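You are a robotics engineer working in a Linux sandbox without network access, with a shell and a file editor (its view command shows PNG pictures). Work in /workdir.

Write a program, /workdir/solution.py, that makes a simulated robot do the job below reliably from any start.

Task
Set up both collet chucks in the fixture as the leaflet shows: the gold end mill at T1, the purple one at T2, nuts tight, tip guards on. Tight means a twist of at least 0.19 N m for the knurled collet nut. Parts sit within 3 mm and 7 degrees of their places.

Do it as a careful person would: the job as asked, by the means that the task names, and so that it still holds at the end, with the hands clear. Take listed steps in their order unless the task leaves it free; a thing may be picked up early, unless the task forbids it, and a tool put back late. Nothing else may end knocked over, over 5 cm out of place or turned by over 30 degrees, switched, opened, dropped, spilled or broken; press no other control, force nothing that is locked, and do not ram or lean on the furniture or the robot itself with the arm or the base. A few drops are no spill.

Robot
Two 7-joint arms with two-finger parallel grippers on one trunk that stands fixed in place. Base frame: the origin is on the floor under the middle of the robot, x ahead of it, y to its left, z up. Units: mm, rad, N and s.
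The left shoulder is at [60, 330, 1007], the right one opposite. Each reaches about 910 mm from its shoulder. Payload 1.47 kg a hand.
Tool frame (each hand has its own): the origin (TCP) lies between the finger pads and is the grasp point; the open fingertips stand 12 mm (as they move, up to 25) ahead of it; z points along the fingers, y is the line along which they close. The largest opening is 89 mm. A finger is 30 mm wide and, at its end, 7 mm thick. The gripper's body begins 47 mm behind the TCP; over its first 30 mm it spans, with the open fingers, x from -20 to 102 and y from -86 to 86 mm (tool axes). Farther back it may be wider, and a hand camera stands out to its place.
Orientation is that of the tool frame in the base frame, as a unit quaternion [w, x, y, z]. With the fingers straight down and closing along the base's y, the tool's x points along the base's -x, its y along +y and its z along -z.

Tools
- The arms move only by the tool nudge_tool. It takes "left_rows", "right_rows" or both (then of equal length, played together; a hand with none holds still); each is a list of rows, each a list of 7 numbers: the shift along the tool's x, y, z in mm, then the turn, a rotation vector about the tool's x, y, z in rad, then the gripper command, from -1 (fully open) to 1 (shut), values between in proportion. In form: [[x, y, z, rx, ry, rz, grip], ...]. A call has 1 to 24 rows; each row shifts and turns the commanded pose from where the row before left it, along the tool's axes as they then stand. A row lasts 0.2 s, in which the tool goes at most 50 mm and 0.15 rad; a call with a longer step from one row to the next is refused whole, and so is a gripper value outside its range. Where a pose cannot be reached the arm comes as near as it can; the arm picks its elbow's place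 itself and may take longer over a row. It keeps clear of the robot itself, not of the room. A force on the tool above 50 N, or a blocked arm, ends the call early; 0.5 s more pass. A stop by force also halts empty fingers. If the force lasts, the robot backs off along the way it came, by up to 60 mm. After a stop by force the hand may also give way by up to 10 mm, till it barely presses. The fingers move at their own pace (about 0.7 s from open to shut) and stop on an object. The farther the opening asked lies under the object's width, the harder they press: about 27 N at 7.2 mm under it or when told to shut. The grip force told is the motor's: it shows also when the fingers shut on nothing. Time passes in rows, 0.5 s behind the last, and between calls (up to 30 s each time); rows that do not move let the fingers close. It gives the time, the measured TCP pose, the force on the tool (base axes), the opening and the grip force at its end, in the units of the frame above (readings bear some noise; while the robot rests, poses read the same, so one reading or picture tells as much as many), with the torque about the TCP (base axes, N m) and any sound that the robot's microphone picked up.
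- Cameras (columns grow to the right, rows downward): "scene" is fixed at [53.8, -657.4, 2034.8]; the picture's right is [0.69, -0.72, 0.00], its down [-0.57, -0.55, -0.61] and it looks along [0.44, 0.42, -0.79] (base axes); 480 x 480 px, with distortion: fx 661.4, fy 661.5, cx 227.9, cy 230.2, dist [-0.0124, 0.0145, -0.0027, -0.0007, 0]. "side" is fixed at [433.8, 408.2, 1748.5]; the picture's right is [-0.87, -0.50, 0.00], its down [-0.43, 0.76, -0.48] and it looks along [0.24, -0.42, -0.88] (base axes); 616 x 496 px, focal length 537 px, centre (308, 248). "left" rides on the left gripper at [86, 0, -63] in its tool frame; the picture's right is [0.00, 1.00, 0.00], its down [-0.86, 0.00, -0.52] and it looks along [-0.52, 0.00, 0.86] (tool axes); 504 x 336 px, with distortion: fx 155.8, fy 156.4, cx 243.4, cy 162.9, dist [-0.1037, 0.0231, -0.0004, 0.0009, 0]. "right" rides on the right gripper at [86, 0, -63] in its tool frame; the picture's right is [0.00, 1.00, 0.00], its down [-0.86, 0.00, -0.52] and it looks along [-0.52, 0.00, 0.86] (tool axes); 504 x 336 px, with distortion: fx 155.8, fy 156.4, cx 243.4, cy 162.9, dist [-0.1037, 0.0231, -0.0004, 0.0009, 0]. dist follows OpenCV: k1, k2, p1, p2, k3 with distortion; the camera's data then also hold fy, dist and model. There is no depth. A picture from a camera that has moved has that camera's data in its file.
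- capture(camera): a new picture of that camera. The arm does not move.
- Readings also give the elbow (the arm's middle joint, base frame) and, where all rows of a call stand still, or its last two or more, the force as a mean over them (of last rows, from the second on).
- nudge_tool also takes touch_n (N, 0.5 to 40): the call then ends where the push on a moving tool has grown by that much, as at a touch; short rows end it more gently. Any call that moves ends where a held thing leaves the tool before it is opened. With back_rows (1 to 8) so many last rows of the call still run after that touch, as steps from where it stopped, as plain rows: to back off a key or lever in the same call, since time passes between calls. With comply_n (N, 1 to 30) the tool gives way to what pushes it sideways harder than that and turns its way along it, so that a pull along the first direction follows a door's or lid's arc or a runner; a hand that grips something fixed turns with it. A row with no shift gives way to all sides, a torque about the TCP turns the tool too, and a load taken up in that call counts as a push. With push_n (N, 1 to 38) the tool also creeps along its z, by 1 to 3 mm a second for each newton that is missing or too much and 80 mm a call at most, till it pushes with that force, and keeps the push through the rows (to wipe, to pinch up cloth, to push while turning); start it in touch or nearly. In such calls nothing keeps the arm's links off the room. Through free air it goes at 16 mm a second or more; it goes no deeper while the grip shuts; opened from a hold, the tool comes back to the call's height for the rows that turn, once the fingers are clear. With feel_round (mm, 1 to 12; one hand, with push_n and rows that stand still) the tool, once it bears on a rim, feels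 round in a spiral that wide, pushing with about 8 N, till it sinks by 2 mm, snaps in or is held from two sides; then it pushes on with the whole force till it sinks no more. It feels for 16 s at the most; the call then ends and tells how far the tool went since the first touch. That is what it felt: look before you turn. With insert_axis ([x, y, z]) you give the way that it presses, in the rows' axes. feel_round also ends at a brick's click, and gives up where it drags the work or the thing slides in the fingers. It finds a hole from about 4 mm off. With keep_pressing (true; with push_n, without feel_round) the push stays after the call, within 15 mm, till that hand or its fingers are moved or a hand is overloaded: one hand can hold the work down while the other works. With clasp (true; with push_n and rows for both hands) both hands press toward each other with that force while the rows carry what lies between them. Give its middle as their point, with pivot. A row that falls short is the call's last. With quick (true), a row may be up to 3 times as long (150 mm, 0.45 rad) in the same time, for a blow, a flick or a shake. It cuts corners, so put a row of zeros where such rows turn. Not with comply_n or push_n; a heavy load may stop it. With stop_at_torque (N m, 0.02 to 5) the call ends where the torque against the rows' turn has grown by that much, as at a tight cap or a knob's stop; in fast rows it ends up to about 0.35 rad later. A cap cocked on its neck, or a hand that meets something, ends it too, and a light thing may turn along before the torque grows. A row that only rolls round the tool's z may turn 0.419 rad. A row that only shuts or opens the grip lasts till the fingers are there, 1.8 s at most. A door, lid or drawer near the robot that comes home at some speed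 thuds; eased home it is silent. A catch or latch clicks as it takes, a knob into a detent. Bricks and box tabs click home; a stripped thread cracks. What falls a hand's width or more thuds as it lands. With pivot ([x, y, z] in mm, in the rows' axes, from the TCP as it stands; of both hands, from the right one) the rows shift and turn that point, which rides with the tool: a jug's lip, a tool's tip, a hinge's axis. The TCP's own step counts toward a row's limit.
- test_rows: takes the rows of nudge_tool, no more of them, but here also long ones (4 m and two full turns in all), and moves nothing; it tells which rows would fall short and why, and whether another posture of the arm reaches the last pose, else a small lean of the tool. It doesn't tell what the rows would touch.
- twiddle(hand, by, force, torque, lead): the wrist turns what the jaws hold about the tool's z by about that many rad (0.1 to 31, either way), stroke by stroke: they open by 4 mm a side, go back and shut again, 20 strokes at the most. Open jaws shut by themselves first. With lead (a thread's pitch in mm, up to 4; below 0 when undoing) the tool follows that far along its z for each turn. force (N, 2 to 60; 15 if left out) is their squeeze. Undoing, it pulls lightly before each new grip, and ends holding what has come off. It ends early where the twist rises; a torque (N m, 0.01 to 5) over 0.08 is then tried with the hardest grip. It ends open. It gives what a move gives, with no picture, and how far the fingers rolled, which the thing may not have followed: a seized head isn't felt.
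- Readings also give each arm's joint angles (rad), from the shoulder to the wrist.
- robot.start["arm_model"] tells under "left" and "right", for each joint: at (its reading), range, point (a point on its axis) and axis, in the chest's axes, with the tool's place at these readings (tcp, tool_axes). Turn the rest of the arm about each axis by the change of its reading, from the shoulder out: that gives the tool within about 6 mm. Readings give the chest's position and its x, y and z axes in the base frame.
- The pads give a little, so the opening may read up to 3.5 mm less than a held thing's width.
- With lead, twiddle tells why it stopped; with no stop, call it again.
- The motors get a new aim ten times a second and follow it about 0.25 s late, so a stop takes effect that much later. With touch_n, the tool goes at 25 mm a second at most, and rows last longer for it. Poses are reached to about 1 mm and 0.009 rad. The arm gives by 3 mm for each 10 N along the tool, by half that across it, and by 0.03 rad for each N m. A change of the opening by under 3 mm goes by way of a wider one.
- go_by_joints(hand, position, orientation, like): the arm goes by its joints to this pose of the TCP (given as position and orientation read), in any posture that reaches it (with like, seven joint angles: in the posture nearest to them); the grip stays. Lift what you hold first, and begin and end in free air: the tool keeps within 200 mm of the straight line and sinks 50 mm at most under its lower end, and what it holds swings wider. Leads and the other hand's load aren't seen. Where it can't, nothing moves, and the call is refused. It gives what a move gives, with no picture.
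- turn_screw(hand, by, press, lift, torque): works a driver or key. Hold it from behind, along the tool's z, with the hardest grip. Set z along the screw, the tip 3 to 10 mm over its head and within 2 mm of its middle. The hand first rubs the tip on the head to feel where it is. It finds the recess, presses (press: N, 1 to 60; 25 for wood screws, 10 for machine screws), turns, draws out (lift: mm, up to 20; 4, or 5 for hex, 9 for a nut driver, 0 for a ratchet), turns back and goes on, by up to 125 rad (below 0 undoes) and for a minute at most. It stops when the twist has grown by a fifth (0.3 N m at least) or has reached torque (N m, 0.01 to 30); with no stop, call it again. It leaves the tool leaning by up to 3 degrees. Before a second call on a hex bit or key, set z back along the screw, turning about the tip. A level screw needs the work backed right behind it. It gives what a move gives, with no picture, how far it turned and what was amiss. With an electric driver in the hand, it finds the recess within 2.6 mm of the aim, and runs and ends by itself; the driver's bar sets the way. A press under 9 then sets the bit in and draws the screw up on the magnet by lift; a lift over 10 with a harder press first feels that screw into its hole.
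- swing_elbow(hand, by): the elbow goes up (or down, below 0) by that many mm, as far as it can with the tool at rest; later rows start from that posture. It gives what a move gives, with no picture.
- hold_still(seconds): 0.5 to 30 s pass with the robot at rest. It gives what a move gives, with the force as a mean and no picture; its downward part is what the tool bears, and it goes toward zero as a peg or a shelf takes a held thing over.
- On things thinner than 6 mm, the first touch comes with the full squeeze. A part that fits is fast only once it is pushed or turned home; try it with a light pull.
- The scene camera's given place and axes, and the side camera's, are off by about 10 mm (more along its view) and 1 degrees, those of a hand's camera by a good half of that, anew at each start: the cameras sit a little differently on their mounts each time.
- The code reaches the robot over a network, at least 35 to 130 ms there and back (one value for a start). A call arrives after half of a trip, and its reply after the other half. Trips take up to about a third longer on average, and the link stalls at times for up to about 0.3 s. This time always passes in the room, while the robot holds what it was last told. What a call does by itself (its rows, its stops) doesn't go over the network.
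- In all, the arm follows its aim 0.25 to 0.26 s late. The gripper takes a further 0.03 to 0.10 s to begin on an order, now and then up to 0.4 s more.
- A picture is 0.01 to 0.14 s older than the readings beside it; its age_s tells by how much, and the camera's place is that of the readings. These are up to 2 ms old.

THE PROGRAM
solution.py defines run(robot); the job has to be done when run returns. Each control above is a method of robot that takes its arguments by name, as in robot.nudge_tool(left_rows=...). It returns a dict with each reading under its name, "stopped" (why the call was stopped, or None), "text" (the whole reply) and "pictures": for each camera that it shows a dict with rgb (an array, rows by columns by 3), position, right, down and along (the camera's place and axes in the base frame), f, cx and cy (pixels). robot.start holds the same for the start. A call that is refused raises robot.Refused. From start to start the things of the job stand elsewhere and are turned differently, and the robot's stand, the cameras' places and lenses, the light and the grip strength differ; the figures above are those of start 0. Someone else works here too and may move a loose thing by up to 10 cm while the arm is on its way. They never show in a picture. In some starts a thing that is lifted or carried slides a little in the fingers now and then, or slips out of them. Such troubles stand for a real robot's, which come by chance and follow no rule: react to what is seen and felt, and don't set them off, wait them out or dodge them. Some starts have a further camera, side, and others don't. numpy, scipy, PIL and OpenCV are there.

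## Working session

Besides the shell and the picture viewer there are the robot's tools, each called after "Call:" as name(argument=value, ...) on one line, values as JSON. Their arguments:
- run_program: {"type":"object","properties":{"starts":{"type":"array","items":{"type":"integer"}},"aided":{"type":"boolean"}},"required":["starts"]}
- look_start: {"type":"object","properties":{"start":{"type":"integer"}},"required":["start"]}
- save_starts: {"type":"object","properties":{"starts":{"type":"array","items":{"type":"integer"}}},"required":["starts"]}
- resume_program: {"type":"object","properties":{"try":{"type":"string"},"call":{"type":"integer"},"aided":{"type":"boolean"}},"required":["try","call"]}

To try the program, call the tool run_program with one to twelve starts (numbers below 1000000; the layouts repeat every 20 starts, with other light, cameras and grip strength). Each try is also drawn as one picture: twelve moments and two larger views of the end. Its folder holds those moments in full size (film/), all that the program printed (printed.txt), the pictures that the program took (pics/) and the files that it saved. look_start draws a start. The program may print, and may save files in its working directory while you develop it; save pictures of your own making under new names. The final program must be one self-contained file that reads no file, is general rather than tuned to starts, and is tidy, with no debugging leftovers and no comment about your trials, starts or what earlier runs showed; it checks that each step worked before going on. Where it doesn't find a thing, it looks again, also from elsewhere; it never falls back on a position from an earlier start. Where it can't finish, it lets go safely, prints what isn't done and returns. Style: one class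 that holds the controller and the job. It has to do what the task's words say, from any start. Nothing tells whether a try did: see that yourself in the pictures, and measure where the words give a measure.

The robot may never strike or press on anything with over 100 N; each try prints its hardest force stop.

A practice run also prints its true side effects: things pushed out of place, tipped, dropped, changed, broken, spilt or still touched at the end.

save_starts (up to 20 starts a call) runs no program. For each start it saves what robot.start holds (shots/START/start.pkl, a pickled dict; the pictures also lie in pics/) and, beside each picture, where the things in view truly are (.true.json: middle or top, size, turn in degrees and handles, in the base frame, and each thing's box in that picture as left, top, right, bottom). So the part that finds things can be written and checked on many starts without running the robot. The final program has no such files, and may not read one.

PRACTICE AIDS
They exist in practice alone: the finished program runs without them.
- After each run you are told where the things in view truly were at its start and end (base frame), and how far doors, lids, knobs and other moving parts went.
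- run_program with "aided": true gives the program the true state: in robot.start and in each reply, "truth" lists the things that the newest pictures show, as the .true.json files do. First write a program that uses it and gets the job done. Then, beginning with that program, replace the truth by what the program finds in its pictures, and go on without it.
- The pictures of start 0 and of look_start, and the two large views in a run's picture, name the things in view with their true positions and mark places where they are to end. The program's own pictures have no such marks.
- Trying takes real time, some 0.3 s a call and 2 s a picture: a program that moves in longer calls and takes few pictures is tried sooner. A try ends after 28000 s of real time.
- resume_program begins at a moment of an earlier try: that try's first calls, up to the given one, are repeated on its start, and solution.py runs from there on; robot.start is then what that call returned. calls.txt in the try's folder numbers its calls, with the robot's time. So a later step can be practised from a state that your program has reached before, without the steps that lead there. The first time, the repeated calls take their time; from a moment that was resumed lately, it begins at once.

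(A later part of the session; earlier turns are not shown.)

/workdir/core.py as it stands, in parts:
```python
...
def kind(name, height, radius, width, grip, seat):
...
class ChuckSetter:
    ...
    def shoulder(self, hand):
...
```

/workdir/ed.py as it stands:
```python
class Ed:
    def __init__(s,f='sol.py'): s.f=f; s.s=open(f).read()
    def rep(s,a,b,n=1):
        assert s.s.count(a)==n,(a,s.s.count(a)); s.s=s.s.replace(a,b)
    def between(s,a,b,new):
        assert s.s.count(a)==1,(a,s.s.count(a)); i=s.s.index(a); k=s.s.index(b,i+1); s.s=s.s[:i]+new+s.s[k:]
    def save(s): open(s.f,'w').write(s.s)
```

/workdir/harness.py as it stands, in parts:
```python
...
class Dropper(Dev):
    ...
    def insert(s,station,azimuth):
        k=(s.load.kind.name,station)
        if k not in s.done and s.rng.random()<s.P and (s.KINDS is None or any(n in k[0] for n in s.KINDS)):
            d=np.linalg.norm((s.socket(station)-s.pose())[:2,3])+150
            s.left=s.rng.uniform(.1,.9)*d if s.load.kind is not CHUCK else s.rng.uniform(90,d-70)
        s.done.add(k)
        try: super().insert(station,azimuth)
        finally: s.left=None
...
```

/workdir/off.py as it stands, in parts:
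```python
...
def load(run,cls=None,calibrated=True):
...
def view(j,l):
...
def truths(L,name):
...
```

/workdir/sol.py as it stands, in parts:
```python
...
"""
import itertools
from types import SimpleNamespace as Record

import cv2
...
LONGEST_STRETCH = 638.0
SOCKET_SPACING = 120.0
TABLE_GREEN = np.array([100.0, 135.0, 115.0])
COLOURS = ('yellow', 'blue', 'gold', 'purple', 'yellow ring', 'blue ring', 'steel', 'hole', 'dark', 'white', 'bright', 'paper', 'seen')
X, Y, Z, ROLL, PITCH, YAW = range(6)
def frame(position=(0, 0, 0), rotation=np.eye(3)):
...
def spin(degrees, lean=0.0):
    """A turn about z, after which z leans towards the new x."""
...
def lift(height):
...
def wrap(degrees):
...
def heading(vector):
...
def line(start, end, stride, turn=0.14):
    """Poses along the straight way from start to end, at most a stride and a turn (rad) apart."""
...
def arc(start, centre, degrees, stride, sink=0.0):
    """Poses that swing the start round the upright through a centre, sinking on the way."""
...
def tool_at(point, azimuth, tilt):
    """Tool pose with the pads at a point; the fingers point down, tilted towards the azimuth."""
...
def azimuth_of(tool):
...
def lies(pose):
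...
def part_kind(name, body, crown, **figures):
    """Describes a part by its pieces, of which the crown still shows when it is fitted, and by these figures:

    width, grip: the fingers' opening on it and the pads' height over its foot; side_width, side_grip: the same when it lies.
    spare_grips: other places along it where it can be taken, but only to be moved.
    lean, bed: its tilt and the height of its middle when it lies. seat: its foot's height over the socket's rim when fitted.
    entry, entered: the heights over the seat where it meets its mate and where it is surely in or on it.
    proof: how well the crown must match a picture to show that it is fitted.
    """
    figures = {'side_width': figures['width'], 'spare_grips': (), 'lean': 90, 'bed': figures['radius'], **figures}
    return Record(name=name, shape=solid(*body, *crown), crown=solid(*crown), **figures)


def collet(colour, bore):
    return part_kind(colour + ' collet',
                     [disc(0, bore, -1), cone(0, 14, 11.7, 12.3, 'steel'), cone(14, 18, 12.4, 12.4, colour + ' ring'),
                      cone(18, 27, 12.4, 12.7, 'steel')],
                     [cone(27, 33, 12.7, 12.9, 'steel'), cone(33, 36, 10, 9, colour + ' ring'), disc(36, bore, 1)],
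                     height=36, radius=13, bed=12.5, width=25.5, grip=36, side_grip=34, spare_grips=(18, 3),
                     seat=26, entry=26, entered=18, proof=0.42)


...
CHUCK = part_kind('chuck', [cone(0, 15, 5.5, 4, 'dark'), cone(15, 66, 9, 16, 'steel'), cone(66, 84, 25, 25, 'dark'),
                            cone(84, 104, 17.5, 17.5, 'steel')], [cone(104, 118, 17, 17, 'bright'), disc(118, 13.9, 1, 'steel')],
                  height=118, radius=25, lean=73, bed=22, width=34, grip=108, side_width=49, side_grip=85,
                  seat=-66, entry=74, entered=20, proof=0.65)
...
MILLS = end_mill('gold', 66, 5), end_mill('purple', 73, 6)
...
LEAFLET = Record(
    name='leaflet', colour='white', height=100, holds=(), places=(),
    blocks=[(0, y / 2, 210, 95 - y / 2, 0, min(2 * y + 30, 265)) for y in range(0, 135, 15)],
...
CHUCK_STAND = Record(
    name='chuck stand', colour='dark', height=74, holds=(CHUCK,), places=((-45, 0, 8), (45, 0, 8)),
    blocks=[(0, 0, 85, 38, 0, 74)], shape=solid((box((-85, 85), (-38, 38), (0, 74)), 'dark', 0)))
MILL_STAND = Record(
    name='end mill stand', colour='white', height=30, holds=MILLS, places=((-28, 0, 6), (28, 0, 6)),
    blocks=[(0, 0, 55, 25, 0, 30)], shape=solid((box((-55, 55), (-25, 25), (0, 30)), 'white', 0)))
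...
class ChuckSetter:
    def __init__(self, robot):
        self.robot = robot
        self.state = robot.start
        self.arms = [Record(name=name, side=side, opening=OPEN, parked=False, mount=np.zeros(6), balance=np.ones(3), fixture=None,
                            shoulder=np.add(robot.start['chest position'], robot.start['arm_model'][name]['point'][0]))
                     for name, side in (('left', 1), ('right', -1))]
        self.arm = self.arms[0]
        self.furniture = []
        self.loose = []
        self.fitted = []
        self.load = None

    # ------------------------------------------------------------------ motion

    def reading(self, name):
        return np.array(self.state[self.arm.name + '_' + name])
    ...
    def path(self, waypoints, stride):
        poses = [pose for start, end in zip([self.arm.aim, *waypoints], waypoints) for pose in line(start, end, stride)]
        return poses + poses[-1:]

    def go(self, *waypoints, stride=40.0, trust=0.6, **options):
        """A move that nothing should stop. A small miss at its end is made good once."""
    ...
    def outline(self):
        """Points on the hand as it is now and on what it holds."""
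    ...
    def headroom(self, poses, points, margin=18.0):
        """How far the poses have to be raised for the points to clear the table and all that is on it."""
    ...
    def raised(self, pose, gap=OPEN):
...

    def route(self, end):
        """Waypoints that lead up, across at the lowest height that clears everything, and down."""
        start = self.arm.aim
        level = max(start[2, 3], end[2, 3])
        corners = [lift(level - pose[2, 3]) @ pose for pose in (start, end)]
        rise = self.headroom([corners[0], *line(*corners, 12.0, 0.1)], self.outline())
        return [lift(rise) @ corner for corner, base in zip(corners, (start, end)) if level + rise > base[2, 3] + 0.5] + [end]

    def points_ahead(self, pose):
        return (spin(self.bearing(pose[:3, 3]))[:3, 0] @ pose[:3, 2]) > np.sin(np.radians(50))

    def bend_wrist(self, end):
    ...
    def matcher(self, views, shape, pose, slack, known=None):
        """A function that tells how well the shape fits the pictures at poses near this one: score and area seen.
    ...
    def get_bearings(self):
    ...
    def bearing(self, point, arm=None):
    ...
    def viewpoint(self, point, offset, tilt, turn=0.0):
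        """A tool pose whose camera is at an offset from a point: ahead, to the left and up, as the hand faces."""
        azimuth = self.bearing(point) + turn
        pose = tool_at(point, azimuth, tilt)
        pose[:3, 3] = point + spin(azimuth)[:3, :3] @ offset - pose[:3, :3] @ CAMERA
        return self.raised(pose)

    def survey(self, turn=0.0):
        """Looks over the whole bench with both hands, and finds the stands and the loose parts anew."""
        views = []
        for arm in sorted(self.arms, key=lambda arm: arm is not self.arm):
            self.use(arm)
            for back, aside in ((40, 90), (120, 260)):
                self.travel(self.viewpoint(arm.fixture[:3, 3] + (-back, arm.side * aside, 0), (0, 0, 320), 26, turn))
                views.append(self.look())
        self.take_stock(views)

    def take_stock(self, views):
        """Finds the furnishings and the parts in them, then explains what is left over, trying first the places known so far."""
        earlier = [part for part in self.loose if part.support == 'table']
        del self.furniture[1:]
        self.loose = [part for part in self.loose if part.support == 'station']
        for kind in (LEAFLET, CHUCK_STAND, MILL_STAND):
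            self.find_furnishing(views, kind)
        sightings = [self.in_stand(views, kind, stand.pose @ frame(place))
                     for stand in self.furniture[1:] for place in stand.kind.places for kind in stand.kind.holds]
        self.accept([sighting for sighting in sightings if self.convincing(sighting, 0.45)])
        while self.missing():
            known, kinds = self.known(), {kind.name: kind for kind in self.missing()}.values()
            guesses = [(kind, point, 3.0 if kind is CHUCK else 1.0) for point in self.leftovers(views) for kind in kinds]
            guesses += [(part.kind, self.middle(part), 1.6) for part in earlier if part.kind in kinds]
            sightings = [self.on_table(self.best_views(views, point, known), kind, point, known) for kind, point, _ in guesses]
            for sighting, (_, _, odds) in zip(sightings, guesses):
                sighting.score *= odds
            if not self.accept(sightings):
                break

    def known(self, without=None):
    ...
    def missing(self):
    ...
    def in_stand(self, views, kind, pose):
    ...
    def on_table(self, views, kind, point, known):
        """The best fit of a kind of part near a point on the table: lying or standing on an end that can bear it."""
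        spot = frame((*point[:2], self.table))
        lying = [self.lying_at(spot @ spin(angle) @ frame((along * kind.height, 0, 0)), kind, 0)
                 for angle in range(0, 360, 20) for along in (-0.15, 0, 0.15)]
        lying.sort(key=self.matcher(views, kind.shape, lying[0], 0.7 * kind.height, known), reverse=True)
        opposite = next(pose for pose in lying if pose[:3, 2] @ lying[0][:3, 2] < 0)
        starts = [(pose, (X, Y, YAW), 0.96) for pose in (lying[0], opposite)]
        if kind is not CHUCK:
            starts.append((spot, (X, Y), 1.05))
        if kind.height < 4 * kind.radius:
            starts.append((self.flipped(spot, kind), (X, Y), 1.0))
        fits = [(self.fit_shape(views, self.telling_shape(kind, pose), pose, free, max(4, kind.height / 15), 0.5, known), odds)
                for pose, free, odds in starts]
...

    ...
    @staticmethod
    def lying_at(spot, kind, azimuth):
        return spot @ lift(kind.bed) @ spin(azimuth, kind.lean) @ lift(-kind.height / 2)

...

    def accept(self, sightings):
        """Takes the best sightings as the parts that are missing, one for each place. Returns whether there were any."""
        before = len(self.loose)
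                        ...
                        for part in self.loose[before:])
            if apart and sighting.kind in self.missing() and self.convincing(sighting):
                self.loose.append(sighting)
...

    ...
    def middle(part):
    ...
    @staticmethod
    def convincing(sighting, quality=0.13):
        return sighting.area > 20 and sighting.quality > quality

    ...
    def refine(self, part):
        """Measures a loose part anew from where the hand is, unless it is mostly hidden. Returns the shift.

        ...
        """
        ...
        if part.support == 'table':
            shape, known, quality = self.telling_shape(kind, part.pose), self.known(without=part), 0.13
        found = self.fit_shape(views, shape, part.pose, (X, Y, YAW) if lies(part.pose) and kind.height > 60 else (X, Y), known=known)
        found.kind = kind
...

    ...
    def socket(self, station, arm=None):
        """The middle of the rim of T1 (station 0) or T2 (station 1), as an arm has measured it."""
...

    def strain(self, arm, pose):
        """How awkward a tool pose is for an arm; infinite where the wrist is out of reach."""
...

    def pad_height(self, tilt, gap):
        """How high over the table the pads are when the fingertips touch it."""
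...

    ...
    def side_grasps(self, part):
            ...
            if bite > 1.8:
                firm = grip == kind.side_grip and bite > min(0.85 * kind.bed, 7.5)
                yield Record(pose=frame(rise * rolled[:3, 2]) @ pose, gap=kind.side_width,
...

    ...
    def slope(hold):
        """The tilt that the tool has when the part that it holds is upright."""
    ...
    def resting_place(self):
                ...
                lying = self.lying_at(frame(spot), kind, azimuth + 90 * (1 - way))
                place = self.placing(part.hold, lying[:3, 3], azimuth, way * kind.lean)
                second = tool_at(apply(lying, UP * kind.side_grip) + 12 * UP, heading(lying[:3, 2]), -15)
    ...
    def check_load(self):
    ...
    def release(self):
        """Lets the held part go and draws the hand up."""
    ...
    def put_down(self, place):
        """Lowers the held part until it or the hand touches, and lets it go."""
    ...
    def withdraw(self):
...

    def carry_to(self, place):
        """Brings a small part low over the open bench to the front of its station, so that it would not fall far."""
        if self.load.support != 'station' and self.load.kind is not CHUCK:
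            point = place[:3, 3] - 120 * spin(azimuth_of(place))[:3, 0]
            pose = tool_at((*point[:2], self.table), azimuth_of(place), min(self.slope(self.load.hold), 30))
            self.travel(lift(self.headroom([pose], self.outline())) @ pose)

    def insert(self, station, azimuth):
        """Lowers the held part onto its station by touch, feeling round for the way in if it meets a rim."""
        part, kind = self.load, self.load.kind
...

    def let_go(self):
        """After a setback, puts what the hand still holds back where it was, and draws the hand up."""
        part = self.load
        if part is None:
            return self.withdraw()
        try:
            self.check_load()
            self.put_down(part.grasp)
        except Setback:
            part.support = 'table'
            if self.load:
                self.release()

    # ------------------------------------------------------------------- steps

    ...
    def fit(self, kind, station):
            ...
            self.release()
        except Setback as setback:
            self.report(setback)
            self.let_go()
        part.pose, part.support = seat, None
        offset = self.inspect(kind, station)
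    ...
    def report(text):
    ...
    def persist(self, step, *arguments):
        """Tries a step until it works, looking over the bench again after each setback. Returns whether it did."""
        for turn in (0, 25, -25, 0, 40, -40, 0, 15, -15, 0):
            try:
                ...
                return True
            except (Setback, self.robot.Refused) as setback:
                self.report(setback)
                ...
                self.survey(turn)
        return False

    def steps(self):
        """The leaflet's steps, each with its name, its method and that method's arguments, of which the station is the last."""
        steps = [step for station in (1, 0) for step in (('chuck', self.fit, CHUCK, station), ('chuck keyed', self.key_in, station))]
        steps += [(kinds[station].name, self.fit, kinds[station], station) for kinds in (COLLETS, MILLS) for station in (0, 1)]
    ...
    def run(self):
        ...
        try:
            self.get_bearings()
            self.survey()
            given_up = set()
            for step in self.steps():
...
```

```bash
cd /workdir && cp sol.py old/sol_029.py && cat > e2.py <<'EOF'
from ed import Ed
e=Ed()
e.rep("import itertools\n","import itertools\nfrom contextlib import suppress\n")
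# stands
e.rep("holds=(CHUCK,), places=((-45, 0, 8), (45, 0, 8)),","holds=(CHUCK,), places=((-45, 0, 8), (45, 0, 8)), proof=0.46,")
e.rep("holds=MILLS, places=((-28, 0, 6), (28, 0, 6)),","holds=MILLS, places=((-28, 0, 6), (28, 0, 6)), proof=0.24,")
e.between("        sightings = [self.in_stand(views, kind, stand.pose","        while self.missing():",'''        for stand in self.furniture[1:]:
            self.accept([self.in_stand(views, kind, stand.pose @ frame(place))
                         for place in stand.kind.places for kind in stand.kind.holds], stand.kind.proof)
''')
e.rep("height=100, holds=(), places=(),","height=100, holds=(), places=(), proof=1,")
e.rep("    def accept(self, sightings):","    def accept(self, sightings, quality):")
e.rep("sighting.kind in self.missing() and self.convincing(sighting):","sighting.kind in self.missing() and self.convincing(sighting, quality):")
e.rep("if not self.accept(sightings):","if not self.accept(sightings, FAINTEST):")
e.rep("def convincing(sighting, quality=0.13):","def convincing(sighting, quality=FAINTEST):")
e.rep("self.known(without=part), 0.13\n","self.known(without=part), FAINTEST\n")
e.rep("TABLE_GREEN =","FAINTEST = 0.13\nTABLE_GREEN =")
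# rests
e.rep("    lean, bed: its tilt and the height of its middle when it lies. seat: its foot's height over the socket's rim when fitted.",
      "    rests: the ways in which it can lie, each as its tilt and the height of its middle.\n    seat: its foot's height over the socket's rim when it is fitted.")
e.rep("'lean': 90, 'bed': figures['radius'], **figures}","'rests': ((90, figures['radius']),), **figures}")
e.rep("radius=13, bed=12.5,","radius=13, rests=((90, 12.5),),")
e.rep("lean=73, bed=22,","rests=((73, 22), (90, 24.5)),")
e.between("        lying = [self.lying_at(spot @ spin(angle) @ frame((along","        if kind is not CHUCK:",'''        starts = []
        for rest in kind.rests:
            lying = [self.lying_at(spot @ spin(angle) @ frame((along * kind.height, 0, 0)), kind, 0, rest)
                     for angle in range(0, 360, 20) for along in (-0.15, 0, 0.15)]
            lying.sort(key=self.matcher(views, kind.shape, lying[0], 0.7 * kind.height, known), reverse=True)
            opposite = next(pose for pose in lying if pose[:2, 2] @ lying[0][:2, 2] < 0)
            starts += [(pose, (X, Y, YAW), 0.96) for pose in (lying[0], opposite)]
''')
e.rep('''    def lying_at(spot, kind, azimuth):
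        return spot @ lift(kind.bed) @ spin(azimuth, kind.lean) @ lift(-kind.height / 2)''','''    def lying_at(spot, kind, azimuth, rest=None):
        lean, height = rest or kind.rests[0]
        return spot @ lift(height) @ spin(azimuth, lean) @ lift(-kind.height / 2)''')
e.rep("bite > min(0.85 * kind.bed, 7.5)","bite > min(0.85 * kind.radius, 7.5)")
e.rep("way * kind.lean)","way * kind.rests[0][0])")
# route
e.between("    def route(self, end):","    def points_ahead",'''    def route(self, end):
        """Waypoints that lead up, across at the lowest height that clears everything, and down. The wrist turns the way that it can."""
        start = self.arm.aim
        corners = [lift(max(start[2, 3], end[2, 3]) - pose[2, 3]) @ pose for pose in (start, end)]
        turn = self.swivel(self.arm, end) - self.swivel(self.arm, start)
        if abs(turn) > 150:
            corners.insert(1, arc(corners[0], corners[0][:3, 3], turn / 2, 180)[0])
        swept = [pose for a, b in zip([corners[0], *corners], corners) for pose in line(a, b, 12.0, 0.1)]
        return [*(lift(self.headroom(swept, self.outline())) @ corners), end]

''')
e.rep('''        poses = [pose for start, end in zip([self.arm.aim, *waypoints], waypoints) for pose in line(start, end, stride)]
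        return poses + poses[-1:]''','''        legs = [(start, end) for start, end in zip([self.arm.aim, *waypoints], waypoints) if not np.allclose(start, end)]
        return [pose for start, end in legs for pose in line(start, end, stride)] + [waypoints[-1]]''')
e.between("    def strain(self, arm, pose):","    def pad_height",'''    def swivel(self, arm, pose):
        """How far the hand is turned from facing away from its shoulder."""
        return wrap(azimuth_of(pose) - self.bearing(pose[:3, 3], arm))

    @staticmethod
    def stretch(arm, pose):
        """How far the wrist is from the shoulder at a tool pose."""
        axis = pose[:3, 2]
        reach = pose[:3, 3] - 247 * axis - arm.shoulder
        across = reach - (reach @ axis) * axis
        return np.linalg.norm(reach - 76 * across / np.linalg.norm(across))

    def strain(self, arm, pose):
        """How awkward a tool pose is for an arm; infinite where the wrist is out of reach, there or on the way up from there."""
        stretch = max(self.stretch(arm, pose), self.stretch(arm, lift(100) @ pose))
        if stretch > LONGEST_STRETCH:
            return np.inf
        return (max(stretch - 600, 0) / 20) ** 2 + (self.swivel(arm, pose) / 50) ** 2 + max(-arm.side * pose[1, 3], 0) / 40

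''')
e.rep('''        """A tool pose whose camera is at an offset from a point: ahead, to the left and up, as the hand faces."""''',
      '''        """A tool pose whose camera is at an offset from a point: ahead, to the left and up, as the hand faces. Or nearer, to be in reach."""''')
e.rep('''        return self.raised(pose)

    def survey''','''        while self.stretch(self.arm, self.raised(pose)) > LONGEST_STRETCH:
            pose[:3, 3] -= 10 * spin(self.bearing(pose[:3, 3]))[:3, 0]
        return self.raised(pose)

    def survey''')
e.between("    def carry_to(self, place):","    def insert(",'''    def carry_to(self, place):
        """Brings the held part low over the open bench to the front of its station, where a fall would do least harm."""
        if self.load.support != 'station':
            point = place[:3, 3] - 120 * spin(azimuth_of(place))[:3, 0]
            pose = tool_at((*point[:2], self.table), azimuth_of(place), min(self.slope(self.load.hold), 30))
            self.go(*self.route(lift(self.headroom([pose], self.outline())) @ pose)[:-1], stride=30, trust=0.7)
            self.check_load()

''')
e.between("    def let_go(self):","    # ------------------------------------------------------------------- steps",'''    def let_go(self):
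        """After a setback, puts what the hand still holds back where it was, and draws the hand up as far as it can."""
        if self.load:
            with suppress(*self.troubles):
                self.check_load()
                self.put_down(self.load.grasp)
        with suppress(*self.troubles):
            if self.load:
                self.release()
            else:
                self.withdraw()

''')
e.rep("        self.load = None\n\n    # ---","        self.load = None\n        self.surveyed = False\n        self.troubles = Setback, robot.Refused\n\n    # ---")
e.rep("        self.take_stock(views)\n\n    def take_stock","        self.take_stock(views)\n        self.surveyed = True\n\n    def take_stock")
e.between("        for turn in (0, 25, -25, 0, 40,","        return False",'''        for turn in (0, 0, 25, -25, 0, 40, -40, 0, 15, -15):
            try:
                if not self.surveyed:
                    self.survey(turn)
                step(*arguments)
                return True
            except self.troubles as setback:
                self.report(setback)
                self.surveyed = False
                self.let_go()
''')
e.rep("            self.get_bearings()\n            self.survey()\n","            self.get_bearings()\n")
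e.rep("        except (Setback, self.robot.Refused) as setback:","        except self.troubles as setback:")
e.rep("        except Setback as setback:\n            self.report(setback)\n            self.let_go()\n        part.pose","        except self.troubles as setback:\n            self.report(setback)\n            self.let_go()\n        part.pose")
e.rep("steps = [step for station in (1, 0) for step in (('chuck', self.fit","steps = [step for station in (0, 1) for step in (('chuck', self.fit")
e.save()
EOF
python e2.py && cat > t21.py <<'EOF'
from off import *
# lying chucks: examine offline
for run in ('029_start1','029_start3','029_start5','029_start14','029_start18','025_start8'):
    j,L=load(run)
    done=0
    for i in range(4,len(L)-3):
        if 'examine' in L[i][0] and L[i][0].split()[-1]=='c' and 'examine' not in L[i-1][0] and done<3:
            done+=1
            s=max(k for k in range(i) if 'survey' in L[k][0]); j.loose=[]; j.fitted=[]
            ts=truths(L[s-3:s+1],'collet chuck')
            for t in ts:
                for st in (0,1):
                    if np.linalg.norm((j.socket(st)[:3,3]-t['centre'])[:2])<5: j.fitted.append(Record(kind=CHUCK,pose=j.socket(st)@lift(-66),support='station'))
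            t0=time.time(); j.take_stock([view(j,l) for l in L[s-3:s+1]])
            part=[p for p in j.loose if p.kind is CHUCK and p.support=='table'][0]
            t=[t for t in ts if t['tilt']>30][0]
            print(run,i,'survey err',j.middle(part)-t['centre'],'lean %.0f'%np.degrees(np.arccos(part.pose[2,2])),'true',t['centre'],t['tilt'],'%.1fs'%(time.time()-t0))
            k=i
            while 'examine' in L[k][0]: k+=1
            views=[view(j,l) for l in L[i:k]]; f=j.on_table(views,CHUCK,j.middle(part),j.known(without=part))
            print('    examine err',j.middle(f)-t['centre'],'lean %.0f hd %.0f q %.2f'%(np.degrees(np.arccos(f.pose[2,2])),heading(f.pose[:3,2]),f.quality))
            part.pose=f.pose
            while 'refine' in L[k][0]:
                v=view(j,L[k]); j.look=lambda v=v: v
                try: j.refine(part); print('      refine',j.middle(part)-t['centre'],'hd %.0f'%heading(part.pose[:3,2]))
                except Setback as e: print('      refine',e)
                k+=1
EOF
OMP_NUM_THREADS=1 python t21.py
```

```text
029_start1 32 survey err [-27.56  17.2   -0.14] lean 90 true [606.0, 202.0, 764.0] 90 6.9s
    examine err [-1.1  -0.02  0.06] lean 90 hd 134 q 0.50
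      refine [-0.09  1.01  0.06] hd 136
      refine [-0.09  1.01  0.06] hd 136
      refine [0.3  1.4  0.06] hd 135
029_start1 42 survey err [-26.63  17.29  -0.14] lean 90 true [606.0, 202.0, 764.0] 90 6.2s
    examine err [-2.13  0.08  0.06] lean 90 hd 134 q 0.48
      refine [-0.54  1.68  0.06] hd 135
      refine [-0.95  1.29  0.06] hd 134
      refine [-0.24  1.97  0.06] hd 134
029_start1 52 survey err [-22.4   15.68  -2.64] lean 73 true [606.0, 202.0, 764.0] 90 6.2s
    examine err [-1.84 -0.56  0.06] lean 90 hd 134 q 0.48
      refine [-0.25  0.97  0.06] hd 134
      refine [-1.06  0.21  0.06] hd 133
      refine [0.08 1.3  0.06] hd 134Traceback (most recent call last):
  File "/workdir/t21.py", line 23, in <module>
    while 'refine' in L[k][0]:
                      ~^^^
IndexError: list index out of range
```

```bash
cd /workdir && sed -i "s/while 'refine' in L\[k\]\[0\]:/while k<len(L) and 'refine' in L[k][0]:/; s/done<3/done<2/" t21.py && OMP_NUM_THREADS=1 python t21.py 2>&1 | tail -42
```

```text
    examine err [-1.1  -0.02  0.06] lean 90 hd 134 q 0.50
      refine [-0.09  1.01  0.06] hd 136
      refine [-0.09  1.01  0.06] hd 136
      refine [0.3  1.4  0.06] hd 135
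029_start1 42 survey err [-26.63  17.29  -0.14] lean 90 true [606.0, 202.0, 764.0] 90 6.2s
    examine err [-2.13  0.08  0.06] lean 90 hd 134 q 0.48
      refine [-0.54  1.68  0.06] hd 135
      refine [-0.95  1.29  0.06] hd 134
      refine [-0.24  1.97  0.06] hd 134
029_start3 32 survey err [32.08 -5.95 -1.93] lean 90 true [782.0, -43.0, 766.0] 93 5.4s
    examine err [ 1.15 -1.88 -1.93] lean 90 hd -10 q 0.56
029_start3 39 survey err [31.41 -6.2  -1.94] lean 90 true [782.0, -43.0, 766.0] 93 5.3s
    examine err [ 0.54 -1.82 -1.93] lean 90 hd -11 q 0.56
029_start5 32 survey err [-0.51  2.35 -0.04] lean 90 true [557.0, -330.0, 764.0] 90 5.5s
    examine err [-1.61  0.23 -0.04] lean 90 hd 132 q 0.52
      refine [-0.35  1.44 -0.04] hd 134
      refine [-0.53  1.28 -0.04] hd 131
      refine [-0.85  0.99 -0.04] hd 132
029_start5 44 survey err [ 0.47  1.13 -0.54] lean 73 true [593.0, -289.0, 762.0] 73 5.9s
    examine err [-0.89  0.46 -0.54] lean 73 hd 112 q 0.49
      refine [-0.41  0.39 -0.54] hd 112
      refine [-1.29 -0.1  -0.54] hd 110
      refine [-1.18 -0.04 -0.54] hd 110
029_start14 32 survey err [ 1.77  1.39 -0.73] lean 73 true [833.0, -44.0, 762.0] 73 5.5s
    examine err [ 0.65 -0.65 -0.73] lean 73 hd 119 q 0.56
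029_start14 38 survey err [ 2.3  -1.07 -0.45] lean 73 true [833.0, -44.0, 762.0] 73 5.6s
    examine err [ 1.06 -1.21 -0.73] lean 73 hd 118 q 0.54
029_start18 32 survey err [-2.3   0.73  0.05] lean 90 true [830.0, -93.0, 764.0] 90 5.8s
    examine err [ 1.79 -0.32  0.05] lean 90 hd -10 q 0.53
      refine [ 1.8  -0.32  0.05] hd -10
      refine [ 1.72 -0.81  0.05] hd -9
      refine [ 1.59 -1.63  0.05] hd -9
029_start18 38 survey err [-2.3   0.73  0.05] lean 90 true [830.0, -93.0, 764.0] 90 5.9s
    examine err [-20.     0.73  -2.45] lean 73 hd 0 q 0.00
      refine the chuck is no longer where it was
      refine the chuck is no longer where it was
      refine the chuck is no longer where it was
025_start8 56 survey err [ 1.53 -0.33 -0.45] lean 73 true [540.0, 244.0, 762.0] 73 5.0s
    examine err [-0.22  0.33 -0.44] lean 73 hd -150 q 0.57
      refine [-0.24  0.49 -0.44] hd -151
      refine [-0.32  0.77 -0.44] hd -149
      refine [-0.    0.28 -0.44] hd -151
```

```bash
cd /workdir && python - <<'EOF'
from ed import Ed
e=Ed('harness.py')
e.rep("s.rng.uniform(90,d-70)","s.rng.uniform(90,d+10)")
e.save()
EOF
```

```text
(no output)
```

Call:
run_program(starts=[1,3,5,7,14,18,10,11], aided=true)

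```text
start 1: the program ran to its end; ended at 503 s after 328 calls; force stops 0; side effects: none; picture: runs/030_start1/film.png
truly, at the start (base frame, mm): collet chuck middle [738.0, 272.0, 807.0], turned -50.0 degrees; yellow ringed collet middle [657.0, -188.0, 758.0], turned 111.0 degrees; gold coated end mill middle [778.0, -322.0, 779.0], turned 70.0 degrees; yellow tip guard middle [605.0, -226.0, 752.0], turned 76.0 degrees; collet chuck middle [705.0, 189.0, 807.0], turned -8.0 degrees; blue ringed collet middle [606.0, -288.0, 758.0], turned 103.0 degrees; purple coated end mill middle [758.0, -375.0, 782.0], turned 110.0 degrees; blue tip guard middle [595.0, -339.0, 752.0], turned 75.0 degrees; knurled collet nut middle [569.0, 105.0, 751.0], turned 114.0 degrees; knurled collet nut middle [529.0, 232.0, 751.0], turned 97.0 degrees
truly, at the end (base frame, mm): collet chuck middle [723.0, 5.0, 817.0], turned -89.0 degrees; yellow ringed collet middle [648.0, -198.0, 758.0], turned 107.0 degrees; gold coated end mill middle [778.0, -322.0, 779.0], turned 70.0 degrees; yellow tip guard middle [605.0, -226.0, 752.0], turned 76.0 degrees; collet chuck middle [728.0, -215.0, 762.0], turned 82.0 degrees; blue ringed collet middle [606.0, -288.0, 758.0], turned 103.0 degrees; purple coated end mill middle [758.0, -375.0, 782.0], turned 110.0 degrees; blue tip guard middle [595.0, -339.0, 752.0], turned 75.0 degrees; knurled collet nut middle [569.0, 105.0, 751.0], turned 114.0 degrees; knurled collet nut middle [529.0, 232.0, 751.0], turned 97.0 degrees; chuck stand middle [722.0, 231.0, 777.0], turned -111.0 degrees; end mill stand middle [768.0, -348.0, 755.0], turned -110.0 degrees
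Not done: T2 chuck, T2 chuck keyed

start 3: the program ran to its end; ended at 454 s after 315 calls; force stops 0; side effects: none; picture: runs/030_start3/film.png
truly, at the start (base frame, mm): collet chuck middle [730.0, 251.0, 807.0], turned -51.0 degrees; yellow ringed collet middle [576.0, -183.0, 758.0], turned 74.0 degrees; gold coated end mill middle [719.0, -215.0, 779.0], turned 101.0 degrees; yellow tip guard middle [538.0, -290.0, 752.0], turned 67.0 degrees; collet chuck middle [695.0, 168.0, 807.0], turned -9.0 degrees; blue ringed collet middle [560.0, -229.0, 758.0], turned 82.0 degrees; purple coated end mill middle [730.0, -270.0, 782.0], turned 141.0 degrees; blue tip guard middle [650.0, -251.0, 752.0], turned 67.0 degrees; knurled collet nut middle [583.0, 134.0, 751.0], turned 118.0 degrees; knurled collet nut middle [535.0, 288.0, 751.0], turned 71.0 degrees
truly, at the end (base frame, mm): collet chuck middle [724.0, 5.0, 817.0], turned -90.0 degrees; yellow ringed collet middle [576.0, -183.0, 758.0], turned 74.0 degrees; gold coated end mill middle [719.0, -215.0, 779.0], turned 101.0 degrees; yellow tip guard middle [538.0, -290.0, 752.0], turned 67.0 degrees; collet chuck middle [674.0, 105.0, 762.0], turned -127.0 degrees; blue ringed collet middle [560.0, -229.0, 758.0], turned 82.0 degrees; purple coated end mill middle [730.0, -270.0, 782.0], turned 141.0 degrees; blue tip guard middle [650.0, -251.0, 752.0], turned 67.0 degrees; knurled collet nut middle [583.0, 134.0, 751.0], turned 118.0 degrees; knurled collet nut middle [535.0, 288.0, 751.0], turned 71.0 degrees; chuck stand middle [714.0, 211.0, 777.0], turned -112.0 degrees; end mill stand middle [724.0, -242.0, 755.0], turned -79.0 degrees
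Not done: T2 chuck, T2 chuck keyed

start 5: the program ran to its end; ended at 357 s after 225 calls; force stops 0; side effects: none; picture: runs/030_start5/film.png
truly, at the start (base frame, mm): collet chuck middle [685.0, 248.0, 807.0], turned -4.0 degrees; yellow ringed collet middle [633.0, -184.0, 758.0], turned 64.0 degrees; gold coated end mill middle [753.0, -279.0, 779.0], turned 69.0 degrees; yellow tip guard middle [579.0, -305.0, 752.0], turned 71.0 degrees; collet chuck middle [722.0, 165.0, 807.0], turned 38.0 degrees; blue ringed collet middle [722.0, -407.0, 758.0], turned 83.0 degrees; purple coated end mill middle [733.0, -331.0, 782.0], turned 109.0 degrees; blue tip guard middle [526.0, -326.0, 752.0], turned 73.0 degrees; knurled collet nut middle [542.0, 47.0, 751.0], turned 94.0 degrees; knurled collet nut middle [542.0, 285.0, 751.0], turned 121.0 degrees
truly, at the end (base frame, mm): collet chuck middle [724.0, 5.0, 817.0], turned -90.0 degrees; yellow ringed collet middle [633.0, -184.0, 758.0], turned 64.0 degrees; gold coated end mill middle [753.0, -279.0, 779.0], turned 69.0 degrees; yellow tip guard middle [579.0, -305.0, 752.0], turned 71.0 degrees; collet chuck middle [723.0, -115.0, 817.0], turned -90.0 degrees; blue ringed collet middle [722.0, -407.0, 758.0], turned 83.0 degrees; purple coated end mill middle [733.0, -331.0, 782.0], turned 109.0 degrees; blue tip guard middle [526.0, -326.0, 752.0], turned 73.0 degrees; knurled collet nut middle [500.0, 82.0, 751.0], turned 85.0 degrees; knurled collet nut middle [542.0, 285.0, 751.0], turned 121.0 degrees; chuck stand middle [703.0, 206.0, 777.0], turned -66.0 degrees; end mill stand middle [743.0, -305.0, 755.0], turned -111.0 degrees

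start 7: the program ran to its end; ended at 452 s after 280 calls; force stops 0; side effects: none; picture: runs/030_start7/film.png
truly, at the start (base frame, mm): collet chuck middle [687.0, 274.0, 807.0], turned -10.0 degrees; yellow ringed collet middle [607.0, -204.0, 758.0], turned 55.0 degrees; gold coated end mill middle [768.0, -345.0, 779.0], turned 67.0 degrees; yellow tip guard middle [606.0, -312.0, 752.0], turned 95.0 degrees; collet chuck middle [715.0, 189.0, 807.0], turned 32.0 degrees; blue ringed collet middle [658.0, -338.0, 758.0], turned 98.0 degrees; purple coated end mill middle [746.0, -396.0, 782.0], turned 107.0 degrees; blue tip guard middle [569.0, -376.0, 752.0], turned 112.0 degrees; knurled collet nut middle [540.0, 42.0, 751.0], turned 103.0 degrees; knurled collet nut middle [580.0, 278.0, 751.0], turned 108.0 degrees
truly, at the end (base frame, mm): collet chuck middle [723.0, 6.0, 817.0], turned -90.0 degrees; yellow ringed collet middle [607.0, -204.0, 758.0], turned 55.0 degrees; gold coated end mill middle [768.0, -345.0, 779.0], turned 67.0 degrees; yellow tip guard middle [606.0, -312.0, 752.0], turned 95.0 degrees; collet chuck middle [724.0, -115.0, 817.0], turned -90.0 degrees; blue ringed collet middle [658.0, -338.0, 758.0], turned 98.0 degrees; purple coated end mill middle [746.0, -396.0, 782.0], turned 107.0 degrees; blue tip guard middle [569.0, -376.0, 752.0], turned 112.0 degrees; knurled collet nut middle [528.0, 44.0, 751.0], turned 92.0 degrees; knurled collet nut middle [580.0, 278.0, 751.0], turned 108.0 degrees; chuck stand middle [701.0, 231.0, 777.0], turned -72.0 degrees; end mill stand middle [757.0, -370.0, 755.0], turned -113.0 degrees

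start 14: the program ran to its end; ended at 375 s after 238 calls; force stops 0; side effects: none; picture: runs/030_start14/film.png
truly, at the start (base frame, mm): collet chuck middle [705.0, 298.0, 807.0], turned 3.0 degrees; yellow ringed collet middle [574.0, -166.0, 758.0], turned 92.0 degrees; gold coated end mill middle [750.0, -363.0, 779.0], turned 62.0 degrees; yellow tip guard middle [621.0, -207.0, 752.0], turned 62.0 degrees; collet chuck middle [751.0, 221.0, 807.0], turned 45.0 degrees; blue ringed collet middle [668.0, -257.0, 758.0], turned 54.0 degrees; purple coated end mill middle [723.0, -413.0, 782.0], turned 102.0 degrees; blue tip guard middle [618.0, -295.0, 752.0], turned 70.0 degrees; knurled collet nut middle [608.0, 53.0, 751.0], turned 89.0 degrees; knurled collet nut middle [564.0, 183.0, 751.0], turned 86.0 degrees; end mill stand middle [736.0, -388.0, 755.0], turned -118.0 degrees
truly, at the end (base frame, mm): collet chuck middle [723.0, 6.0, 817.0], turned -90.0 degrees; yellow ringed collet middle [574.0, -166.0, 758.0], turned 92.0 degrees; gold coated end mill middle [750.0, -363.0, 779.0], turned 62.0 degrees; yellow tip guard middle [621.0, -207.0, 752.0], turned 62.0 degrees; collet chuck middle [723.0, -115.0, 817.0], turned 88.0 degrees; blue ringed collet middle [668.0, -257.0, 758.0], turned 54.0 degrees; purple coated end mill middle [723.0, -413.0, 782.0], turned 102.0 degrees; blue tip guard middle [618.0, -295.0, 752.0], turned 70.0 degrees; knurled collet nut middle [608.0, 53.0, 751.0], turned 89.0 degrees; knurled collet nut middle [551.0, 196.0, 751.0], turned 92.0 degrees; chuck stand middle [728.0, 260.0, 777.0], turned -59.0 degrees; end mill stand middle [736.0, -388.0, 755.0], turned -118.0 degrees

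start 18: the program ran to its end; ended at 308 s after 208 calls; force stops 0; side effects: none; picture: runs/030_start18/film.png
truly, at the start (base frame, mm): collet chuck middle [726.0, 285.0, 807.0], turned -30.0 degrees; yellow ringed collet middle [580.0, -176.0, 758.0], turned 56.0 degrees; gold coated end mill middle [738.0, -281.0, 779.0], turned 56.0 degrees; yellow tip guard middle [541.0, -283.0, 752.0], turned 98.0 degrees; collet chuck middle [722.0, 195.0, 807.0], turned 12.0 degrees; blue ringed collet middle [681.0, -397.0, 758.0], turned 71.0 degrees; purple coated end mill middle [707.0, -327.0, 782.0], turned 96.0 degrees; blue tip guard middle [625.0, -363.0, 752.0], turned 119.0 degrees; knurled collet nut middle [612.0, 70.0, 751.0], turned 95.0 degrees; knurled collet nut middle [553.0, 264.0, 751.0], turned 92.0 degrees; chuck stand middle [724.0, 240.0, 777.0], turned -92.0 degrees; end mill stand middle [723.0, -304.0, 755.0], turned -124.0 degrees
truly, at the end (base frame, mm): collet chuck middle [724.0, 6.0, 817.0], turned -89.0 degrees; yellow ringed collet middle [580.0, -176.0, 758.0], turned 56.0 degrees; gold coated end mill middle [738.0, -281.0, 779.0], turned 56.0 degrees; yellow tip guard middle [541.0, -283.0, 752.0], turned 98.0 degrees; collet chuck middle [723.0, -114.0, 817.0], turned 90.0 degrees; blue ringed collet middle [681.0, -397.0, 758.0], turned 71.0 degrees; purple coated end mill middle [707.0, -327.0, 782.0], turned 96.0 degrees; blue tip guard middle [625.0, -363.0, 752.0], turned 119.0 degrees; knurled collet nut middle [612.0, 70.0, 751.0], turned 95.0 degrees; knurled collet nut middle [553.0, 264.0, 751.0], turned 92.0 degrees; chuck stand middle [724.0, 240.0, 777.0], turned -92.0 degrees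; end mill stand middle [723.0, -304.0, 755.0], turned -124.0 degrees

start 10: the program ran to its end; ended at 347 s after 218 calls; force stops 0; side effects: none; picture: runs/030_start10/film.png
truly, at the start (base frame, mm): collet chuck middle [674.0, 300.0, 807.0], turned 0.0 degrees; yellow ringed collet middle [640.0, -202.0, 758.0], turned 75.0 degrees; gold coated end mill middle [734.0, -326.0, 779.0], turned 112.0 degrees; yellow tip guard middle [538.0, -319.0, 752.0], turned 98.0 degrees; collet chuck middle [716.0, 220.0, 807.0], turned 42.0 degrees; blue ringed collet middle [639.0, -405.0, 758.0], turned 61.0 degrees; purple coated end mill middle [755.0, -378.0, 782.0], turned 152.0 degrees; blue tip guard middle [517.0, -251.0, 752.0], turned 100.0 degrees; knurled collet nut middle [577.0, 98.0, 751.0], turned 122.0 degrees; knurled collet nut middle [577.0, 203.0, 751.0], turned 67.0 degrees; chuck stand middle [695.0, 260.0, 777.0], turned -62.0 degrees
truly, at the end (base frame, mm): collet chuck middle [723.0, 6.0, 817.0], turned -90.0 degrees; yellow ringed collet middle [640.0, -202.0, 758.0], turned 75.0 degrees; gold coated end mill middle [734.0, -326.0, 779.0], turned 112.0 degrees; yellow tip guard middle [538.0, -319.0, 752.0], turned 98.0 degrees; collet chuck middle [723.0, -114.0, 817.0], turned 90.0 degrees; blue ringed collet middle [639.0, -405.0, 758.0], turned 61.0 degrees; purple coated end mill middle [755.0, -378.0, 782.0], turned 152.0 degrees; blue tip guard middle [517.0, -251.0, 752.0], turned 100.0 degrees; knurled collet nut middle [577.0, 98.0, 751.0], turned 122.0 degrees; knurled collet nut middle [577.0, 203.0, 751.0], turned 67.0 degrees; chuck stand middle [695.0, 260.0, 777.0], turned -62.0 degrees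; end mill stand middle [744.0, -352.0, 755.0], turned -68.0 degrees

start 11: the program ran to its end; ended at 465 s after 316 calls; force stops 0; side effects: none; picture: runs/030_start11/film.png
truly, at the start (base frame, mm): collet chuck middle [704.0, 236.0, 807.0], turned -16.0 degrees; yellow ringed collet middle [687.0, -223.0, 758.0], turned 93.0 degrees; gold coated end mill middle [701.0, -343.0, 779.0], turned 92.0 degrees; yellow tip guard middle [579.0, -338.0, 752.0], turned 124.0 degrees; collet chuck middle [722.0, 147.0, 807.0], turned 26.0 degrees; blue ringed collet middle [607.0, -245.0, 758.0], turned 123.0 degrees; purple coated end mill middle [702.0, -399.0, 782.0], turned 132.0 degrees; blue tip guard middle [534.0, -398.0, 752.0], turned 96.0 degrees; knurled collet nut middle [539.0, 74.0, 751.0], turned 70.0 degrees; knurled collet nut middle [591.0, 310.0, 751.0], turned 62.0 degrees; end mill stand middle [701.0, -371.0, 755.0], turned -88.0 degrees
truly, at the end (base frame, mm): collet chuck middle [723.0, 6.0, 817.0], turned -90.0 degrees; yellow ringed collet middle [687.0, -223.0, 758.0], turned 93.0 degrees; gold coated end mill middle [701.0, -343.0, 779.0], turned 92.0 degrees; yellow tip guard middle [579.0, -338.0, 752.0], turned 124.0 degrees; collet chuck middle [673.0, 77.0, 764.0], turned 12.0 degrees; blue ringed collet middle [607.0, -245.0, 758.0], turned 123.0 degrees; purple coated end mill middle [702.0, -399.0, 782.0], turned 132.0 degrees; blue tip guard middle [534.0, -398.0, 752.0], turned 96.0 degrees; knurled collet nut middle [539.0, 74.0, 751.0], turned 70.0 degrees; knurled collet nut middle [591.0, 310.0, 751.0], turned 62.0 degrees; end mill stand middle [701.0, -371.0, 755.0], turned -88.0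 degrees; chuck stand middle [714.0, 193.0, 777.0], turned -78.0 degrees
Not done: T2 chuck, T2 chuck keyed
```

```bash
cd /workdir; python brief.py 030 9 | grep -v "practice drop\|not on its station\|heard"
```

```text
== runs/030_start1 Not done: T2 chuck, T2 chuck keyed
STEP fit c 0 t 67.4 call 43
  DROP chuck foot [671.7 145.3 836.2] call 65
STEP fit c 1 t 183.5 call 123
  examine #34 lying q0.47 err [-1.1  1.3 -0.7] tilt 73 yaw -40 hd -135
  SETBACK the chuck is no longer where it was t 200.0 call 135
  examine #43 lying q0.45 err [-0.9  0.8 -0.7] tilt 73 yaw -48 hd -140
  DROP chuck foot [584.3   3.4 808.3] call 165
  stock #52 MISSING ['yellow collet']
  examine #54 lying q0.25 err [  6.   -7.9 -38.3] tilt 177 yaw -19 hd 77
  SETBACK there is no way to grasp the chuck t 286.9 call 189
END t 502.5 calls 328 pics 100 cpu 79
== runs/030_start10 
STEP fit c 0 t 65.0 call 42
  DROP chuck foot [612.5  60.1 836.2] call 64
STEP fit c 1 t 192.0 call 123
  examine #35 lying q0.46 err [-0.1 -0.1 -0.6] tilt 73 yaw 139 hd -119
  DROP chuck foot [ 560.  -165.4  866.9] call 142
  examine #47 lying q0.43 err [ 1.1 -1.2  0.4] tilt 74 yaw -157 hd 23
END t 346.7 calls 218 pics 54 cpu 26
== runs/030_start11 Not done: T2 chuck, T2 chuck keyed
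STEP fit c 0 t 69.7 call 44
  DROP chuck foot [654.4  38.8 853.2] call 67
STEP fit c 1 t 192.8 call 126
  examine #35 lying q0.54 err [ 0.6  0.4 -0.2] tilt 90 yaw 12 hd 14
  SETBACK there is no way to grasp the chuck t 198.8 call 132
  examine #42 lying q0.54 err [ 0.6  1.1 -0.2] tilt 90 yaw 12 hd 14
  SETBACK there is no way to grasp the chuck t 227.3 call 152
  examine #49 lying q0.53 err [-0.   0.8 -0.2] tilt 90 yaw 12 hd 14
  SETBACK there is no way to grasp the chuck t 257.0 call 172
  examine #56 lying q0.54 err [ 0.3  0.8 -0.2] tilt 90 yaw 12 hd 14
  SETBACK there is no way to grasp the chuck t 285.7 call 192
  examine #63 lying q0.53 err [ 0.3  1.  -0.2] tilt 90 yaw 12 hd 14
END t 465.2 calls 316 pics 98 cpu 82
== runs/030_start14 
STEP fit c 0 t 66.7 call 43
  DROP chuck foot [612.7  62.  834.6] call 65
STEP fit c 1 t 189.7 call 124
  examine #35 lying q0.47 err [-0.7  0.6 -0.7] tilt 73 yaw 48 hd 120
  DROP chuck foot [ 573.9 -112.2  815.7] call 142
  examine #47 lying q0.53 err [ 1.2 -0.   0.3] tilt 74 yaw -138 hd 42
  plan [ 636.2 -120.   761.3] right cost 27.9 az 34->34 tilt 17->17 roll 24 RELAY call 171
  examine #52 lying q0.48 err [-1.1 -1.  -0.7] tilt 73 yaw -24 hd 98
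END t 374.6 calls 238 pics 59 cpu 25
== runs/030_start18 
STEP fit c 0 t 68.1 call 44
  DROP chuck foot [610.3  61.5 835.2] call 66
STEP fit c 1 t 184.0 call 124
  examine #34 lying q0.44 err [-0.2  0.6 -0.6] tilt 73 yaw 35 hd -86
  DROP chuck foot [549.7 -57.6 906.2] call 139
  examine #46 lying q0.38 err [ 0.7 -0.1 -0.6] tilt 73 yaw 90 hd -12
END t 308.1 calls 208 pics 53 cpu 24
== runs/030_start3 Not done: T2 chuck, T2 chuck keyed
STEP fit c 0 t 67.2 call 44
  DROP chuck foot [679.5  25.  851.2] call 67
STEP fit c 1 t 181.3 call 125
  examine #35 lying q0.38 err [ 0.9  0.5 -0.7] tilt 73 yaw -127 hd -25
  SETBACK there is no way to grasp the chuck t 188.0 call 131
  examine #42 lying q0.39 err [ 1.1 -0.4 -0.7] tilt 73 yaw -127 hd -25
  SETBACK there is no way to grasp the chuck t 216.1 call 151
  examine #49 lying q0.43 err [ 0.6 -0.3 -0.7] tilt 73 yaw -127 hd -25
  SETBACK there is no way to grasp the chuck t 245.7 call 171
  examine #56 lying q0.36 err [ 0.1 -0.6 -0.7] tilt 73 yaw -127 hd -26
  SETBACK there is no way to grasp the chuck t 276.6 call 191
  examine #63 lying q0.39 err [ 0.4  1.2 -0.7] tilt 73 yaw -127 hd -25
END t 453.8 calls 315 pics 98 cpu 80
== runs/030_start5 
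STEP fit c 0 t 65.4 call 43
  DROP chuck foot [701.8  14.6 853.9] call 66
STEP fit c 1 t 189.4 call 125
  examine #35 lying q0.44 err [-0.5  0.2  0.5] tilt 74 yaw -136 hd -136
  DROP chuck foot [560.5 -75.1 828.9] call 146
  examine #47 lying q0.52 err [-3.7 -1.   0.5] tilt 71 yaw 115 hd 35
END t 356.9 calls 225 pics 54 cpu 25
== runs/030_start7 
STEP fit c 0 t 64.3 call 42
  DROP chuck foot [664.9 124.9 836.2] call 64
STEP key_in  0 t 159.4 call 107
  SETBACK the chuck did not drop onto its keys t 179.5 call 122
STEP fit c 1 t 224.4 call 151
  examine #40 lying q0.46 err [-0.1 -0.5 -0.5] tilt 73 yaw 1 hd -119
  DROP chuck foot [542.7 -70.  829.4] call 166
  examine #51 lying q0.44 err [-0.3  1.3  0.5] tilt 74 yaw -121 hd 58
STEP key_in  1 t 331.3 call 219
  SETBACK the chuck did not drop onto its keys t 396.7 call 248
END t 451.9 calls 280 pics 64 cpu 35
```

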